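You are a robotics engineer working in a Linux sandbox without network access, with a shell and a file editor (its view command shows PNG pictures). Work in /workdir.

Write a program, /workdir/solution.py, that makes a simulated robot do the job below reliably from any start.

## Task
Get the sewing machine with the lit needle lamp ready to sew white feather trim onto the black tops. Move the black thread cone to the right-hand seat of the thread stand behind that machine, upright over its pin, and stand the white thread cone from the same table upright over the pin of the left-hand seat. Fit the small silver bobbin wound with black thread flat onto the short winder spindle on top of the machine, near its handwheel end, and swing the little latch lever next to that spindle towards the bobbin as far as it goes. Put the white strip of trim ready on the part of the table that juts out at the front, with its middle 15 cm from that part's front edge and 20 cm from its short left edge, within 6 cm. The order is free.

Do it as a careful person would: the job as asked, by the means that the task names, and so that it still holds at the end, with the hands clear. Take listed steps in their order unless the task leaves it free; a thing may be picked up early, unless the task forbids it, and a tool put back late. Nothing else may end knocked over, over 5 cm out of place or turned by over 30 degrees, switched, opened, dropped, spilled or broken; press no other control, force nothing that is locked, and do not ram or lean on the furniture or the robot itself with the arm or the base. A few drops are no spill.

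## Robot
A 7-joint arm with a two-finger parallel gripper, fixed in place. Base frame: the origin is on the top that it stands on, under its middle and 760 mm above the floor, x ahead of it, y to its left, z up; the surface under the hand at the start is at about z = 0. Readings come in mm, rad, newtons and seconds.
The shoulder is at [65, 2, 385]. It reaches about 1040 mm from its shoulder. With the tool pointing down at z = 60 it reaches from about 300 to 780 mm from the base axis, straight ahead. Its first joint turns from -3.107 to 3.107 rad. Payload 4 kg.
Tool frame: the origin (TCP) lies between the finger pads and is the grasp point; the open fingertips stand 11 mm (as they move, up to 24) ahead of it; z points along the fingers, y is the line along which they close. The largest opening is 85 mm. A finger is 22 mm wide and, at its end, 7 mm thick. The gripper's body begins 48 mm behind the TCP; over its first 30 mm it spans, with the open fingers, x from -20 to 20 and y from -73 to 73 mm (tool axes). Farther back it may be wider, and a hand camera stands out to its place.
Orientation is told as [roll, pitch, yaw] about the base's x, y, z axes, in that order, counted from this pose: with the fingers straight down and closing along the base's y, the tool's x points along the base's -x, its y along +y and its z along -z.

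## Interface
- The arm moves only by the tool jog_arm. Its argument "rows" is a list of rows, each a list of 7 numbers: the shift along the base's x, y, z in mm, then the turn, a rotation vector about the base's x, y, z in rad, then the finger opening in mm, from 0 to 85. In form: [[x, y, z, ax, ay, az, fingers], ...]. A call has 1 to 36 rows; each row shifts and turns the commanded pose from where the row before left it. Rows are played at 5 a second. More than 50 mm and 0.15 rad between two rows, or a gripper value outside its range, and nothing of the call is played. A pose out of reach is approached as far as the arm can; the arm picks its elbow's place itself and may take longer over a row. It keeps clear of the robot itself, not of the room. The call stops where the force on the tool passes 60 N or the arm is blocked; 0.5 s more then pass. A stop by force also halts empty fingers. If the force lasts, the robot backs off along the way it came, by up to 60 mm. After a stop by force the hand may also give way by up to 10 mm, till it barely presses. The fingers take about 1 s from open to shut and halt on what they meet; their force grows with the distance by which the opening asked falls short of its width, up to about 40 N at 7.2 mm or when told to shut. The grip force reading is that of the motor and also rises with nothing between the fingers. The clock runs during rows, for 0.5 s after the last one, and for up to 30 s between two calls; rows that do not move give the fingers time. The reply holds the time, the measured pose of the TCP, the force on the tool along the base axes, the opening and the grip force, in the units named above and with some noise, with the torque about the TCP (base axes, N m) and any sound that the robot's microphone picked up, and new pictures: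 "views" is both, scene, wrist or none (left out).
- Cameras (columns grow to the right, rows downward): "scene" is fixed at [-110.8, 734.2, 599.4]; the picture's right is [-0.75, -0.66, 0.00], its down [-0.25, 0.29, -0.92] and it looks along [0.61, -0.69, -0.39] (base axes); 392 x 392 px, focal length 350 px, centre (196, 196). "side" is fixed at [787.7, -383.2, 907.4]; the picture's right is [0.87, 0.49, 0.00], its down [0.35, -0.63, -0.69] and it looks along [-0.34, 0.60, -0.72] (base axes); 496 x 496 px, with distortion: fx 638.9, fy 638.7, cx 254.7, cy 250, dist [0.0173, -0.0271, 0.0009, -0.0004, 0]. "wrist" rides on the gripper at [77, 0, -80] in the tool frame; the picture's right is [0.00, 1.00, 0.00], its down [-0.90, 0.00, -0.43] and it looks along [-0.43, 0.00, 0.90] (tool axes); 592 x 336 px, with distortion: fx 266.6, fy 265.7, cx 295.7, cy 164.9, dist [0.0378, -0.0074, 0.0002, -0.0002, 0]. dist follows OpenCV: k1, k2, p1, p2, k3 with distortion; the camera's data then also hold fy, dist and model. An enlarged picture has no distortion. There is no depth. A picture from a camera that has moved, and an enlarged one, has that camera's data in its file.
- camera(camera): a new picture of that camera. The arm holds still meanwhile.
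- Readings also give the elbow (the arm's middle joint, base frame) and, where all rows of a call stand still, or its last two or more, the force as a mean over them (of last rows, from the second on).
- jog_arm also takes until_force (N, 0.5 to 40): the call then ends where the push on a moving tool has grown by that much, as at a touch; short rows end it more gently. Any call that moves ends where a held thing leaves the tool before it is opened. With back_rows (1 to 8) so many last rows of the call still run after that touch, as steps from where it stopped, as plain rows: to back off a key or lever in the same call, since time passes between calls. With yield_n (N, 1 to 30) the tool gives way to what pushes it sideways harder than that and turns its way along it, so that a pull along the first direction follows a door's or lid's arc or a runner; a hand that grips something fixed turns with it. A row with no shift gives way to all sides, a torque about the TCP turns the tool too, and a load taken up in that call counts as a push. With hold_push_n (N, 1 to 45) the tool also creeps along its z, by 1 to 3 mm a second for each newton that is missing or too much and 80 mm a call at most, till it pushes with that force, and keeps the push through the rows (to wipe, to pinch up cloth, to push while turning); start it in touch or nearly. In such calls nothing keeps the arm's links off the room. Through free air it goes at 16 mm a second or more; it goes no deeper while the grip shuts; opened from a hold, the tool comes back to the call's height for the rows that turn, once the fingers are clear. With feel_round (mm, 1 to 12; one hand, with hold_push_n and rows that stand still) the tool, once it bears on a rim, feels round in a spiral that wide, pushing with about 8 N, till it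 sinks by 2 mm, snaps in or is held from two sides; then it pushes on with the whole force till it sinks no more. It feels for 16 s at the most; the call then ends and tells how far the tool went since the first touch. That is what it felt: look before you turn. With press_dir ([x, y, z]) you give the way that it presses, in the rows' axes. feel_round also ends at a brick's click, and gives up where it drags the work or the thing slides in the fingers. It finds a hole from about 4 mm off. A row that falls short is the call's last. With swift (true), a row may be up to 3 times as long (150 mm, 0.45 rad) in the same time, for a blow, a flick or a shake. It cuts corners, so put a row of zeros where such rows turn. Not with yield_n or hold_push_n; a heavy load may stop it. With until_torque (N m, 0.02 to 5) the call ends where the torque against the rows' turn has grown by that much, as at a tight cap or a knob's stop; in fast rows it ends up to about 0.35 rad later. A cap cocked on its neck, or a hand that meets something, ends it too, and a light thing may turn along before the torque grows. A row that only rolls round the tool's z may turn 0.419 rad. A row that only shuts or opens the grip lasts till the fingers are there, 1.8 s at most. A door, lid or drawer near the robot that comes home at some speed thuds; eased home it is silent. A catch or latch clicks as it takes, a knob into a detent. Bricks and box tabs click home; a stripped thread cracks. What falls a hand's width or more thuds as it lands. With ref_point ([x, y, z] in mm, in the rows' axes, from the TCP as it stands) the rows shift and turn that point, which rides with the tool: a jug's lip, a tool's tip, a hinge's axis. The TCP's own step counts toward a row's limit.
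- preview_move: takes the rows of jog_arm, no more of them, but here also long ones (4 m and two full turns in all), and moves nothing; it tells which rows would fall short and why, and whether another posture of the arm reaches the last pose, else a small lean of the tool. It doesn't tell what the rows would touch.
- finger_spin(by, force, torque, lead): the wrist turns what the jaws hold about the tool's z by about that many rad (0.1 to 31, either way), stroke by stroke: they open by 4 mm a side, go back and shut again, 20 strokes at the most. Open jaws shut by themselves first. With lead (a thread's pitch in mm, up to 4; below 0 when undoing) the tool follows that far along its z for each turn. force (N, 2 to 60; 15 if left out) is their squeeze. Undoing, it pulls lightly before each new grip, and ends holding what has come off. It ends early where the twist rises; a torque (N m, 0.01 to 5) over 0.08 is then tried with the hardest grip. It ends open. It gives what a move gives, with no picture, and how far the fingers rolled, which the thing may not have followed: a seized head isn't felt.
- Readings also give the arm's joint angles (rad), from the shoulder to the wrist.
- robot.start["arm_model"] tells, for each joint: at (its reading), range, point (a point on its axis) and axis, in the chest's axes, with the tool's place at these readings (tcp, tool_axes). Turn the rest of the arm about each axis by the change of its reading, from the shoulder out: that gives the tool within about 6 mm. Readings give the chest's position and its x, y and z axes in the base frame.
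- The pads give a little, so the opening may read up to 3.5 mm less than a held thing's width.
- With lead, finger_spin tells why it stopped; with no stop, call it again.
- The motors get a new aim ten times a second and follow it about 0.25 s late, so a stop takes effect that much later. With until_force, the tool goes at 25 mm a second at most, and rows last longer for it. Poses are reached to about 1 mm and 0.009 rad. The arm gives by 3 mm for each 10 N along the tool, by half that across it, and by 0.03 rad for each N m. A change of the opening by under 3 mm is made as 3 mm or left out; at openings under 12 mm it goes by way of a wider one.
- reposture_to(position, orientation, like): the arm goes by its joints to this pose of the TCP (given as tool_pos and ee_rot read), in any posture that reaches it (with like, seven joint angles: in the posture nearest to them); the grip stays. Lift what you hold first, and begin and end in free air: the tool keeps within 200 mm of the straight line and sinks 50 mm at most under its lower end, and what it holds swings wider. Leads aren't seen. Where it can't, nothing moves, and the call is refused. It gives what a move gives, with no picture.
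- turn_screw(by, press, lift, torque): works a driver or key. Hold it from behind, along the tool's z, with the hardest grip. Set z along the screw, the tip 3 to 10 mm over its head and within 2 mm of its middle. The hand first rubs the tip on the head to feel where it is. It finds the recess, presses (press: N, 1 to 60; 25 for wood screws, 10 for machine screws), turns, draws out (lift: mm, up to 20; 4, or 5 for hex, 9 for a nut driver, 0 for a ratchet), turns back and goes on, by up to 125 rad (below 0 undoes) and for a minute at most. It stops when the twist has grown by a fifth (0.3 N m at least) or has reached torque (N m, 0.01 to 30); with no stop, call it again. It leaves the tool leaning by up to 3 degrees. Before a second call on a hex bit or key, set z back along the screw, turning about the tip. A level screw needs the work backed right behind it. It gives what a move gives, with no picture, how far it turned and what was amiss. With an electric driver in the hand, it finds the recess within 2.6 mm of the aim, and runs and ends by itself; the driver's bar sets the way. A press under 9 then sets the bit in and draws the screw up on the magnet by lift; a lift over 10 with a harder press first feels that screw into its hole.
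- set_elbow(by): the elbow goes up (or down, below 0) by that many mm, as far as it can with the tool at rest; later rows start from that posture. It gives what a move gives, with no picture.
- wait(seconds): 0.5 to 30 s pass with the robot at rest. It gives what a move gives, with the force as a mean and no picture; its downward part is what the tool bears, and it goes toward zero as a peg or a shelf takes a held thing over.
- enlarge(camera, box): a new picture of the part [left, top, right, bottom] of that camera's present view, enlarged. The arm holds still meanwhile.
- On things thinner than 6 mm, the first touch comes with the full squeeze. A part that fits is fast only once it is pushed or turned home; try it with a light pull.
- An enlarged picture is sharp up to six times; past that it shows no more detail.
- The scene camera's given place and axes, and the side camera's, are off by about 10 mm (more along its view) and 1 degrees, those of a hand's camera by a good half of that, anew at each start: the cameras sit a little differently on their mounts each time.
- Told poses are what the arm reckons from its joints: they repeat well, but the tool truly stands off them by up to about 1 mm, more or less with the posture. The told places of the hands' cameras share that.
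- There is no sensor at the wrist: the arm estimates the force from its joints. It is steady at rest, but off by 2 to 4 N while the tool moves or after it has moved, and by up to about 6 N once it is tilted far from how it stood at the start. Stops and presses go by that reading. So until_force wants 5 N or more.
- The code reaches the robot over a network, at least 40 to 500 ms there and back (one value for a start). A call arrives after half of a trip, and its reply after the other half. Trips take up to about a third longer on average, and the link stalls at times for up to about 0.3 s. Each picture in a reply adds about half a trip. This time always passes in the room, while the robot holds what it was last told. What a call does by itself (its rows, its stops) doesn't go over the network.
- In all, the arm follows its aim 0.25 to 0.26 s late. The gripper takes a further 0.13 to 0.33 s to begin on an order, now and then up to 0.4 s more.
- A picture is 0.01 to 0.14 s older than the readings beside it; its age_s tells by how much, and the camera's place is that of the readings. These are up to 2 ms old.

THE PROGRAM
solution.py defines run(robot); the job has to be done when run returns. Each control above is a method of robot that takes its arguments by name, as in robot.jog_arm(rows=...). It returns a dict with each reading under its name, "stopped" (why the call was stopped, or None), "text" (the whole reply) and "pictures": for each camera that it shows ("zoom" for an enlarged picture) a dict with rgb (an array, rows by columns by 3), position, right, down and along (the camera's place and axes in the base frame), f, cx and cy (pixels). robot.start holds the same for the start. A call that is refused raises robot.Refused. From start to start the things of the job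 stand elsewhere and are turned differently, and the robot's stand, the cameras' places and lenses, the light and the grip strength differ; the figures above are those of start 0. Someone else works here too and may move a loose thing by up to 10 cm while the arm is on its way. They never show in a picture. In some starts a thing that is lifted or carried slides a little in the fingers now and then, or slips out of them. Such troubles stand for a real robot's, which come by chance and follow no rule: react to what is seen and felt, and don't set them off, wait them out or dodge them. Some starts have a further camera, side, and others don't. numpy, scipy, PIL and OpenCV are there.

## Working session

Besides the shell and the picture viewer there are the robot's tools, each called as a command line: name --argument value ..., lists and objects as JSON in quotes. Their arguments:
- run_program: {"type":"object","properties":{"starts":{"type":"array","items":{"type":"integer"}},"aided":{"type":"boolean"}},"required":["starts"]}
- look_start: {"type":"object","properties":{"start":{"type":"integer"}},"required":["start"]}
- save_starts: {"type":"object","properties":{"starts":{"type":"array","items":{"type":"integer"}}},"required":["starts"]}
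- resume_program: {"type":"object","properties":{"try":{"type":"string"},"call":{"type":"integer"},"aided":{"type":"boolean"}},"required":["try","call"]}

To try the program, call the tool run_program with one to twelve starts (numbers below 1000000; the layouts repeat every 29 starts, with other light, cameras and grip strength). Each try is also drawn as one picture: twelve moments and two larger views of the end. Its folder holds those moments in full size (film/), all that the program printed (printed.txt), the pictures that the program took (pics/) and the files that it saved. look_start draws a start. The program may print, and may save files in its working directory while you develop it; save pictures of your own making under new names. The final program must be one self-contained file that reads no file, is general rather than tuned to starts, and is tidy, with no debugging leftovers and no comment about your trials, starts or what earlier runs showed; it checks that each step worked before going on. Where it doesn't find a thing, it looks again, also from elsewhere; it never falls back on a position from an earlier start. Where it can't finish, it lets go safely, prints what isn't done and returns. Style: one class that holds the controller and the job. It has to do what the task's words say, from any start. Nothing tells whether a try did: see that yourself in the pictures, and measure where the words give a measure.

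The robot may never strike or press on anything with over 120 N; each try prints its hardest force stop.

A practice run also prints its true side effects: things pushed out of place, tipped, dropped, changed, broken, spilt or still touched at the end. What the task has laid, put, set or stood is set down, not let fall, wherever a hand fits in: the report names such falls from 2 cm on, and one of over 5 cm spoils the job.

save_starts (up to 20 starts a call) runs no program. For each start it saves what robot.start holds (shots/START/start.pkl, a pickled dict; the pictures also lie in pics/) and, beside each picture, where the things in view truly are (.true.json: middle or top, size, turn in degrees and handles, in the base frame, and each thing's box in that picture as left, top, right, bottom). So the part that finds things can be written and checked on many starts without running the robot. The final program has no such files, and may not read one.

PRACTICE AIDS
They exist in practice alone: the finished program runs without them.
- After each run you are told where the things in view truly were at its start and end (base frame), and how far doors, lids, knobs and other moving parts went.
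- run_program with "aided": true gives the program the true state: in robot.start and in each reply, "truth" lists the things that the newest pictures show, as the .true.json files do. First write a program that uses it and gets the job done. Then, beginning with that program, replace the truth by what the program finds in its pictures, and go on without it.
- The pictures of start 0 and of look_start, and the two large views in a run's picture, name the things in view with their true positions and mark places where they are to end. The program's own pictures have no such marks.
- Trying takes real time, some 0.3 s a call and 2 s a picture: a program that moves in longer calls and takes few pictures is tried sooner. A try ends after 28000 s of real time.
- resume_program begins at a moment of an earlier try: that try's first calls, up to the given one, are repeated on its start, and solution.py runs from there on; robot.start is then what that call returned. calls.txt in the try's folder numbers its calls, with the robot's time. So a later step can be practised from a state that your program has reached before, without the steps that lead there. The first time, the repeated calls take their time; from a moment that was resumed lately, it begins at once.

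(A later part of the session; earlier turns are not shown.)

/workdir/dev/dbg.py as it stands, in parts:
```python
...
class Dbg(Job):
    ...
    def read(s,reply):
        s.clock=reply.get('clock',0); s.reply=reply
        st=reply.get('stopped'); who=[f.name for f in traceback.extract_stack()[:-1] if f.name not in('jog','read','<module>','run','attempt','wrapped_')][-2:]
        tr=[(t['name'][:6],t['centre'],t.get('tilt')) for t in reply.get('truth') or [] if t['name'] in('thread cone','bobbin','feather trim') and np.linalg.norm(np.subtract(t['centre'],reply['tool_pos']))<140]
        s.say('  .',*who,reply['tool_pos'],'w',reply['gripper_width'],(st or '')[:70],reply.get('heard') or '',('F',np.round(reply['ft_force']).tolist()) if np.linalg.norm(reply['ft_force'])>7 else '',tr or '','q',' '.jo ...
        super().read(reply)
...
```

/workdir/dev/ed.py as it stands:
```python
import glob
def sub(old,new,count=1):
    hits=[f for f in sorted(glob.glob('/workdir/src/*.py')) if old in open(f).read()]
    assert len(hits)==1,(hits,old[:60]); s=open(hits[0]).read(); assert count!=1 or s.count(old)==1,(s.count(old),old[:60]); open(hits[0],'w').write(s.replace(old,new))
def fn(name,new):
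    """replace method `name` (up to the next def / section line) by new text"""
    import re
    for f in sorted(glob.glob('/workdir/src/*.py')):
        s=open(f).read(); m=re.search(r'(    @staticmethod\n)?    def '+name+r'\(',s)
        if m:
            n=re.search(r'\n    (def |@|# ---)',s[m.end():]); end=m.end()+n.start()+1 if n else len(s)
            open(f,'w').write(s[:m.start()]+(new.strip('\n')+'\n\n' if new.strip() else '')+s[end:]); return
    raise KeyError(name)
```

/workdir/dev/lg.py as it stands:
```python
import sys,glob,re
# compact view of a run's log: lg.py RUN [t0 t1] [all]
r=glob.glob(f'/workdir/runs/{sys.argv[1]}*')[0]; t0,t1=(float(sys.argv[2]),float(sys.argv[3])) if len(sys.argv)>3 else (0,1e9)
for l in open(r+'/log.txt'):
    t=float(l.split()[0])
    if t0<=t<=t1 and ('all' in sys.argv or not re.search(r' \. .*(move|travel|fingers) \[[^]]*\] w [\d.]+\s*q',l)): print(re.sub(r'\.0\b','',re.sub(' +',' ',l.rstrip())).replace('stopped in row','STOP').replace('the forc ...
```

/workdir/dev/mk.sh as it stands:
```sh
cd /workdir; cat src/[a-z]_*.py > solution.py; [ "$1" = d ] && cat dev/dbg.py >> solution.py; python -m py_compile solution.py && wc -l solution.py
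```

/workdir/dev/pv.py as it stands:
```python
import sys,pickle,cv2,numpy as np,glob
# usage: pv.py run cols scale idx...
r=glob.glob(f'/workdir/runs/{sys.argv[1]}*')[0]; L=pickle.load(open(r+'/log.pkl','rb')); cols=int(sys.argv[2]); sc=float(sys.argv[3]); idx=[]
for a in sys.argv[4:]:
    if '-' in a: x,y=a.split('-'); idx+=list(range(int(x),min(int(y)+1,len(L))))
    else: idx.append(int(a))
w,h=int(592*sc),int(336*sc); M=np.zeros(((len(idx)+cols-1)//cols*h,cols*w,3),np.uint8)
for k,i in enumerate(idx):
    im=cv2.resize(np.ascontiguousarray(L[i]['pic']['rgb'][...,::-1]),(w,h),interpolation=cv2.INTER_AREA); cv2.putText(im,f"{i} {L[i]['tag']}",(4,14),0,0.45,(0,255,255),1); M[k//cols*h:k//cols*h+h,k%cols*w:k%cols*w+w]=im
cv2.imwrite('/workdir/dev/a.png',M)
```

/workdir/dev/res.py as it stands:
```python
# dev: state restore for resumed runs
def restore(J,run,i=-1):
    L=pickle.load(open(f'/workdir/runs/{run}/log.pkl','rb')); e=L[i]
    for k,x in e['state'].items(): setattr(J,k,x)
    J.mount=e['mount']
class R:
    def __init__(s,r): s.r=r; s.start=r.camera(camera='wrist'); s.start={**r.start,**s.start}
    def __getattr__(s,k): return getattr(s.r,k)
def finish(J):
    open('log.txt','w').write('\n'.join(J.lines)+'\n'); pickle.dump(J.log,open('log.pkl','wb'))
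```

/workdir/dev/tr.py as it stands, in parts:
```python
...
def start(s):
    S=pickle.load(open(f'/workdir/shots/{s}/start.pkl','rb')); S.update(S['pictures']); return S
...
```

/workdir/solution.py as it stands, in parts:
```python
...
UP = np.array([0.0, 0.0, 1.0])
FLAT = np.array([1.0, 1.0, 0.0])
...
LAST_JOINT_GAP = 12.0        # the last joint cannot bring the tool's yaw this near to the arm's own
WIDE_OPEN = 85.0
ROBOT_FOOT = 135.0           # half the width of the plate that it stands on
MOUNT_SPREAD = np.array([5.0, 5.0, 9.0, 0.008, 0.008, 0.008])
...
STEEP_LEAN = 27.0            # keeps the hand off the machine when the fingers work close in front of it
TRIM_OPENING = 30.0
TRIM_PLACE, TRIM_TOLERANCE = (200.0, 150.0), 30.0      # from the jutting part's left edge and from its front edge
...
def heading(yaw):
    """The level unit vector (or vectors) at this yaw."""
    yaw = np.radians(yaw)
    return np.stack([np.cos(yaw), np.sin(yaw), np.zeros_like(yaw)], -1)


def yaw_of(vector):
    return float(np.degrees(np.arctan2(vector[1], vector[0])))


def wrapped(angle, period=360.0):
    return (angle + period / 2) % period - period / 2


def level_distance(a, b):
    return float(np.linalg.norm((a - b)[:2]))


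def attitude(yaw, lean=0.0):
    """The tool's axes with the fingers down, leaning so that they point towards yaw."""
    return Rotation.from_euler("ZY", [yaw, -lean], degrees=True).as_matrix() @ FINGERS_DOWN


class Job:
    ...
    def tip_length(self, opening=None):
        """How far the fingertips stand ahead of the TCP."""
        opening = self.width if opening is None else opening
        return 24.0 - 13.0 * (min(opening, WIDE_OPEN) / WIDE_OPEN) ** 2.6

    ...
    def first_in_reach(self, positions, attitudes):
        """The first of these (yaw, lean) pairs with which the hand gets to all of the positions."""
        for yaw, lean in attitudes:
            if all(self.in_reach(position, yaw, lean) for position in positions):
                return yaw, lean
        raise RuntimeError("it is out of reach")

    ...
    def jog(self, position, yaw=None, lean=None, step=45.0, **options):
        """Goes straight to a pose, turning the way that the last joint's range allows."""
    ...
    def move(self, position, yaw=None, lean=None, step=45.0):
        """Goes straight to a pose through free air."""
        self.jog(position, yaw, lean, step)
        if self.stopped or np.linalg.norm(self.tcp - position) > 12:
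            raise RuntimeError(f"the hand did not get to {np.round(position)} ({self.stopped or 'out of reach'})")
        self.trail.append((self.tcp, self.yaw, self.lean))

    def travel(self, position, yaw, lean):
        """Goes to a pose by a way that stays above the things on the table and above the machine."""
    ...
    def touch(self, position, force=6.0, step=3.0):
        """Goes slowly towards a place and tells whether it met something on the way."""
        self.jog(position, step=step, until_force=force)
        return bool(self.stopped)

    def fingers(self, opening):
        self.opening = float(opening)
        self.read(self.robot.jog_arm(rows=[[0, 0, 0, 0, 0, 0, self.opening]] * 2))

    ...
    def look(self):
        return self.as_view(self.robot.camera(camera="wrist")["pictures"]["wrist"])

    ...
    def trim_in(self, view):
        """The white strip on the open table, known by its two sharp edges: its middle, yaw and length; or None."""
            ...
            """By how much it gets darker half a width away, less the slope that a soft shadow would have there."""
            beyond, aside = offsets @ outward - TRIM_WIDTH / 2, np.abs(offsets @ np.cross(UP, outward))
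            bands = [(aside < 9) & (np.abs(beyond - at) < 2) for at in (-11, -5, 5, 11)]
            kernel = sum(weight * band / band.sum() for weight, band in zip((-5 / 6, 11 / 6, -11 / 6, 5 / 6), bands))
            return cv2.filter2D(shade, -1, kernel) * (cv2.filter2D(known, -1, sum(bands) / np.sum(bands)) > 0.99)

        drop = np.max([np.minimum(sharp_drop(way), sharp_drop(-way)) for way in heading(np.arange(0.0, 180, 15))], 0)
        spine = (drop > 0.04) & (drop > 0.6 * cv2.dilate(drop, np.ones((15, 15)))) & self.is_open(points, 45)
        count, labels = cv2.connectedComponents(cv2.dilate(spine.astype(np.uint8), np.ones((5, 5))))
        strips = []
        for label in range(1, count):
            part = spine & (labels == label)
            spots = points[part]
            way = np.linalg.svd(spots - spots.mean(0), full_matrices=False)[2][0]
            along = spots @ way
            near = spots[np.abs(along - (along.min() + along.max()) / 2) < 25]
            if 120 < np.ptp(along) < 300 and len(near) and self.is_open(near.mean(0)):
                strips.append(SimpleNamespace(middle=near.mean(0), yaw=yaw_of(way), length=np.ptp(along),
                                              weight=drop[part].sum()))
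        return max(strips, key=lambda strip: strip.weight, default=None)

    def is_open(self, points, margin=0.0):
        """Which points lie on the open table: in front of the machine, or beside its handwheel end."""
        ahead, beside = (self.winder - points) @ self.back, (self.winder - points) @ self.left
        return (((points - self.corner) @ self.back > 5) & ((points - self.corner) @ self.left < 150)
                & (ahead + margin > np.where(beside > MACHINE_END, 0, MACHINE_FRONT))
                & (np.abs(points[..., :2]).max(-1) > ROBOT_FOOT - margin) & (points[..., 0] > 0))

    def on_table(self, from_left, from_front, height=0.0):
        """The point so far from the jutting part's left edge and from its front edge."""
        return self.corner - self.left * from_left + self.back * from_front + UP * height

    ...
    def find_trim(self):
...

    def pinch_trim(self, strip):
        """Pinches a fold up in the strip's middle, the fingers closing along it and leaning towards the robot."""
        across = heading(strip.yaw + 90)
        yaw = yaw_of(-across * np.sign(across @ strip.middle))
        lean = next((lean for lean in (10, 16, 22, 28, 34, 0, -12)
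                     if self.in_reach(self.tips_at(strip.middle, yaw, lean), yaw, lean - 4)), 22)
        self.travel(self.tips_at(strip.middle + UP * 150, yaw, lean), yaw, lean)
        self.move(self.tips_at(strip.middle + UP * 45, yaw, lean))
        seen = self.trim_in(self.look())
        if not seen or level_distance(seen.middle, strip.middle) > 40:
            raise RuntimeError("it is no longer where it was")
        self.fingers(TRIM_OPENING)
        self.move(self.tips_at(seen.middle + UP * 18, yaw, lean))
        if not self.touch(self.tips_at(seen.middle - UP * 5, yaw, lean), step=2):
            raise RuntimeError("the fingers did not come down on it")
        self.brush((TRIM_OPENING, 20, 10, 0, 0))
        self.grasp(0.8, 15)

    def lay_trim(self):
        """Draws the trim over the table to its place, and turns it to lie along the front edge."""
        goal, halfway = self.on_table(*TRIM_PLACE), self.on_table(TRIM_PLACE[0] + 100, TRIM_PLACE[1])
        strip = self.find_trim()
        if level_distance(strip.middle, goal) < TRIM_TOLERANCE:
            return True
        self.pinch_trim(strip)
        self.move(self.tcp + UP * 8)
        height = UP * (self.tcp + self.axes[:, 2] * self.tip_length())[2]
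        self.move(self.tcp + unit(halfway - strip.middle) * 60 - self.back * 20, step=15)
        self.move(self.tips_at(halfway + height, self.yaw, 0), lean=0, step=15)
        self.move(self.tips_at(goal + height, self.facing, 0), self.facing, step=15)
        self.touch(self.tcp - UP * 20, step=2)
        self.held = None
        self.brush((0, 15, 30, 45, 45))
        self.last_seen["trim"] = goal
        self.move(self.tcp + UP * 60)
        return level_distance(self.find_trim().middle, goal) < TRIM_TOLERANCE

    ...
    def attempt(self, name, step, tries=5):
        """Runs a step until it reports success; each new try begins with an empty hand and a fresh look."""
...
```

```bash
cd /workdir && mkdir -p dev/bak && cp src/*.py dev/bak/ && cd dev && python - <<'E'
from ed import *
fn('pinch_trim','''    def press_on_trim(self, strip):
        """Sets both fingertips lightly on the strip, apart along it; gives the strip as last seen."""
        square = self.facing - 45 + wrapped(strip.yaw + 90 - self.facing + 45, 180)
        yaw, lean = self.first_in_reach([strip.spot + UP * 40], [(square + turn, lean) for turn in (0, 180, 25, -25)
                                                                 for lean in (10, 16, 22, 28, 34)])
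        self.travel(strip.spot + UP * 170, yaw, lean)
        self.move(strip.spot + UP * 70 - heading(yaw) * 10)
        seen = self.trim_in(self.look())
        if not seen or level_distance(seen.spot, strip.spot) > 40:
            raise RuntimeError("it is no longer where it was")
        self.fingers(TRIM_OPENING)
        low = seen.spot - self.axes @ [FINGER_WIDTH / 2, 0, self.tip_length()]
        self.move(low + UP * 15)
        if not self.touch(low - UP * 8, step=2):
            raise RuntimeError("the fingers did not come down on it")
        return seen
''')
fn('lay_trim','''    def lay_trim(self):
        """Slides the trim over the table to its place, and turns it to lie along the front edge."""
        goal, halfway = self.on_table(*TRIM_PLACE), self.on_table(TRIM_PLACE[0] + 100, TRIM_PLACE[1])
        strip = self.find_trim()
        if level_distance(strip.middle, goal) < TRIM_TOLERANCE:
            return True
        strip = self.press_on_trim(strip)
        grip = self.axes.T @ (strip.middle - self.tcp)
        stages = [(goal, self.facing)]
        if (halfway - strip.middle) @ self.left > 100:
            stages[:0] = [(strip.middle + self.left * 60 - self.back * 20, self.yaw), (halfway, self.yaw)]
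        for spot, yaw in stages:
            self.jog((spot - attitude(yaw, self.lean) @ grip) * FLAT + self.tcp * UP, yaw, step=12,
                     hold_push_n=TRIM_PUSH, press_dir=[0, 0, -1])
        self.last_seen["trim"] = goal
        self.move(self.tcp + UP * 60)
        return level_distance(self.find_trim().middle, goal) < TRIM_TOLERANCE
''')
fn('brush','')
sub("TRIM_OPENING = 30.0","TRIM_OPENING, TRIM_PUSH = 50.0, 6.0      # mm and N")
sub("WIDE_OPEN = 85.0\n","WIDE_OPEN, FINGER_WIDTH = 85.0, 22.0\n")
sub('''            near = spots[np.abs(along - (along.min() + along.max()) / 2) < 25]
            if 120 < np.ptp(along) < 300 and len(near) and self.is_open(near.mean(0)):
                strips.append(SimpleNamespace(middle=near.mean(0), yaw=yaw_of(way), length=np.ptp(along),
                                              weight=drop[part].sum()))
''','''            middle = np.mean([spots[np.abs(along - at) < 10].mean(0) for at in np.unique(along.round(-1))], 0)
            distances = np.linalg.norm(spots - middle, axis=1)
            spot = spots[distances < distances.min() + 20].mean(0)
            if 120 < np.ptp(along) < 300 and self.is_open(spot):
                strips.append(SimpleNamespace(middle=middle, spot=spot, yaw=yaw_of(way), length=np.ptp(along),
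                                              weight=drop[part].sum()))
''')
sub("spine.astype(np.uint8), np.ones((5, 5))","spine.astype(np.uint8), np.ones((9, 9))")
E
cat > x4.py <<'E'
def run(robot):
    import glob
    J=Dbg(R(robot)); w=[t for t in robot.start.get('truth') or []]
    run=open('/workdir/dev/which.txt').read().strip(); restore(J,run)
    try:
        print(J.attempt('trim',J.lay_trim,2))
    finally: finish(J)
E
cd ..; echo 038_start23 > dev/which.txt; cat src/[a-z]_*.py dev/dbg.py dev/res.py dev/x4.py > solution.py; sed -n 136,142p runs/038_start23/calls.txt
```

```text
136 190.9 s jog_arm
137 191.1 s enlarge
138 194.3 s jog_arm
139 197.0 s jog_arm
140 197.1 s camera
141 198.3 s jog_arm
142 198.4 s camera
```

resume_program --try "038_start23" --call 139 --aided true

```text
start 23: the program ran to its end; ended at 229 s after 21 calls; force stops 0; side effects: none; picture: runs/039_start23/film.png
truly, at the start (base frame, mm): thread cone middle [725.0, 32.0, 318.0], turned -135.0 degrees; thread stand second seat top [583.0, -67.0, 260.0], turned -135.0 degrees; thread cone middle [363.0, 332.0, 58.0], turned -156.0 degrees; thread stand first seat top [725.0, 32.0, 260.0], turned -135.0 degrees; bobbin middle [478.0, 371.0, 5.0], turned 19.0 degrees; winder spindle top [647.0, 272.0, 226.0], turned -135.0 degrees; bobbin winder latch middle [629.0, 248.0, 233.0], turned to 0.0 degrees (shut 0.0, open 26.0); feather trim middle [212.0, 141.0, 1.0], its own corners [[114.0, 222.0, 1.0], [296.0, 46.0, 2.0], [315.0, 70.0, 1.0], [137.0, 241.0, 1.0]], 100% lying open; sewing table front strip top [134.0, 120.0, 0.0], turned -135.0 degrees; power switch middle [561.0, 277.0, 176.0], turned to 14.0 degrees (shut -14.0, open 14.0); winder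 spindle middle [647.0, 272.0, 225.0], turned to 0.0 degrees (shut 0.0, open 360.0); needle lamp button middle [585.0, 300.0, 176.0], slid to -0.0 (shut 0.0, open 3.0); handwheel middle [547.0, 172.0, 150.0], turned to 0.0 degrees (shut 0.0, open 360.0); sew button middle [606.0, 321.0, 176.0], slid to -0.0 (shut 0.0, open 3.0); stitch length dial middle [582.0, 295.0, 98.0], turned to 0.0 degrees (shut -90.0, open 90.0)
truly, at the end (base frame, mm): thread cone middle [583.0, -69.0, 318.0], turned -135.0 degrees; thread stand second seat top [583.0, -67.0, 260.0], turned -135.0 degrees; thread cone middle [724.0, 32.0, 318.0], turned -156.0 degrees; thread stand first seat top [725.0, 32.0, 260.0], turned -135.0 degrees; bobbin middle [647.0, 272.0, 231.0], turned 23.0 degrees; winder spindle top [647.0, 272.0, 226.0], turned -135.0 degrees; bobbin winder latch middle [635.0, 251.0, 233.0], turned to 26.0 degrees (shut 0.0, open 26.0); feather trim middle [451.0, 413.0, 1.0], its own corners [[368.0, 318.0, 1.0], [549.0, 493.0, 1.0], [527.0, 513.0, 1.0], [350.0, 341.0, 1.0]], 100% lying open; sewing table front strip top [134.0, 120.0, 0.0], turned -135.0 degrees; sew button middle [606.0, 321.0, 176.0], slid to -0.0 (shut 0.0, open 3.0); needle lamp button middle [585.0, 300.0, 176.0], slid to -0.0 (shut 0.0, open 3.0); power switch middle [561.0, 277.0, 176.0], turned to 14.0 degrees (shut -14.0, open 14.0); winder spindle middle [647.0, 272.0, 225.0], turned to -6.8 degrees (shut 0.0, open 360.0); stitch length dial middle [582.0, 295.0, 98.0], turned to 0.0 degrees (shut -90.0, open 90.0); pre-tension knob middle [760.0, 462.0, 188.0], turned to 90.0 degrees (shut 0.0, open 180.0); handwheel middle [547.0, 172.0, 150.0], turned to 0.0 degrees (shut 0.0, open 360.0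)
truly, parts that move: bobbin winder latch turns from 0 (shut) to 26 (open) degrees: 0 at the start, 0 to 26 on the way, 26 at the end; power switch turns from -14 (shut) to 14 (open) degrees: 14 at the start, 14 to 14 on the way, 14 at the end; winder spindle turns from 0 (shut) to 360 (open) degrees: 0 at the start, -6.9 to 0 on the way, -6.8 at the end; needle lamp button slides from 0 (shut) to 3 (open) mm: -0 at the start, -0 to -0 on the way, -0 at the end; handwheel turns from 0 (shut) to 360 (open) degrees: 0 at the start, 0 to 0 on the way, 0 at the end; sew button slides from 0 (shut) to 3 (open) mm: -0 at the start, -0 to -0 on the way, -0 at the end; stitch length dial turns from -90 (shut) to 90 (open) degrees: 0 at the start, 0 to 0 on the way, 0 at the end; reverse lever turns from 0 (shut) to 24 (open) degrees: -0 at the start, -0 to -0 on the way, -0 at the end
True
```

```bash
cd /workdir && python dev/lg.py 039 0 1000 all | sed -e 's/ q .*//' | cut -c1-190; python dev/pv.py 039 2 1.0 2 4
```

```text
 197 . __init__ __init__ [293.5, 222.9, 399.9] w 85.2
 198 . travel move [294.2, 221.9, 399.6] w 85.2
 198 PIC 0 look_from_each
 199.2 . travel move [350.2, 278.9, 400.3] w 85.2
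 199.2 PIC 1 look_from_each
 199.2 = trim_in {'middle': [204.36, 144.26, 0], 'spot': [202.68, 142.97, 0], 'yaw': 135.58, 'length': 230.55, 'weight': np.float32(81.44351)}
 199.2 = trim_in {'middle': [200.98, 146.99, 0], 'spot': [200.07, 145.58, 0], 'yaw': 135.41, 'length': 220.63, 'weight': np.float32(75.95611)}
 204.3 . press_on_trim travel [201.3, 143.1, 339.7] w 85.2
 205.7 . travel move [202.8, 142.3, 170.2] w 85.2
 207.1 . press_on_trim move [210.5, 150.7, 70.1] w 85.2 [('feathe', [212, 141, 1], None)]
 207.1 PIC 2 press_on_trim
 207.1 = trim_in {'middle': [204.93, 143.73, 0], 'spot': [203.25, 142.63, 0], 'yaw': 135.41, 'length': 233.37, 'weight': np.float32(99.366135)}
 209.4 . press_on_trim fingers [210.4, 150.7, 70.4] w 50 [('feathe', [212, 141, 1], None)]
 210.2 . press_on_trim move [200.7, 140.5, 38] w 50 [('feathe', [212, 141, 1], None)]
 212.9 . press_on_trim touch [201.9, 140.6, 24.7] w 50 STOP 10: force [('feathe', [212, 141, 1], None)]
 214.7 . _run_code lay_trim [230.2, 197.6, 24.6] w 50.4 ('F', [2, -1, 8]) [('feathe', [240, 198, 1], None)]
 218.7 . _run_code lay_trim [375.1, 331.3, 24.6] w 50 [('feathe', [385, 332, 1], None)]
 221.9 . _run_code lay_trim [451.4, 403.6, 24.6] w 50.4 [('feathe', [451, 413, 1], None)]
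 222.9 . lay_trim move [451.5, 403.2, 83.8] w 50 [('feathe', [451, 413, 1], None)]
 225.5 . look_from travel [451, 403.4, 339] w 85.2
 227.2 . travel move [434.8, 364.3, 401] w 85.2
 227.2 PIC 3 look_from_each
 229.2 . travel move [492, 419, 401.4] w 85.2
 229.2 PIC 4 look_from_each
 229.2 = trim_in {'middle': [449.66, 412.35, 0], 'spot': [450.66, 410.78, 0], 'yaw': 44.19, 'length': 243.26, 'weight': np.float32(75.15547)}
 229.2 = trim_in {'middle': [449.71, 412.28, 0], 'spot': [451.08, 411.02, 0], 'yaw': 44.12, 'length': 244.7, 'weight': np.float32(75.56334)}
```

View /workdir/dev/a.png

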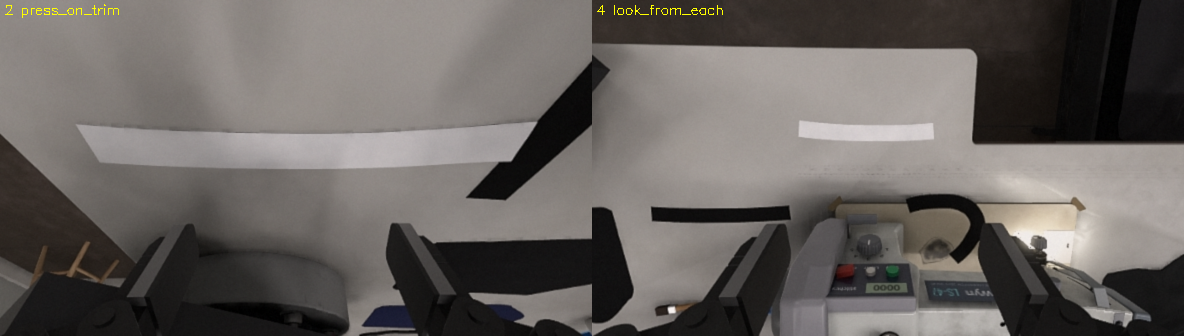

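```bash
cd /workdir; sh dev/mk.sh d
```

```text
1097 solution.py
```

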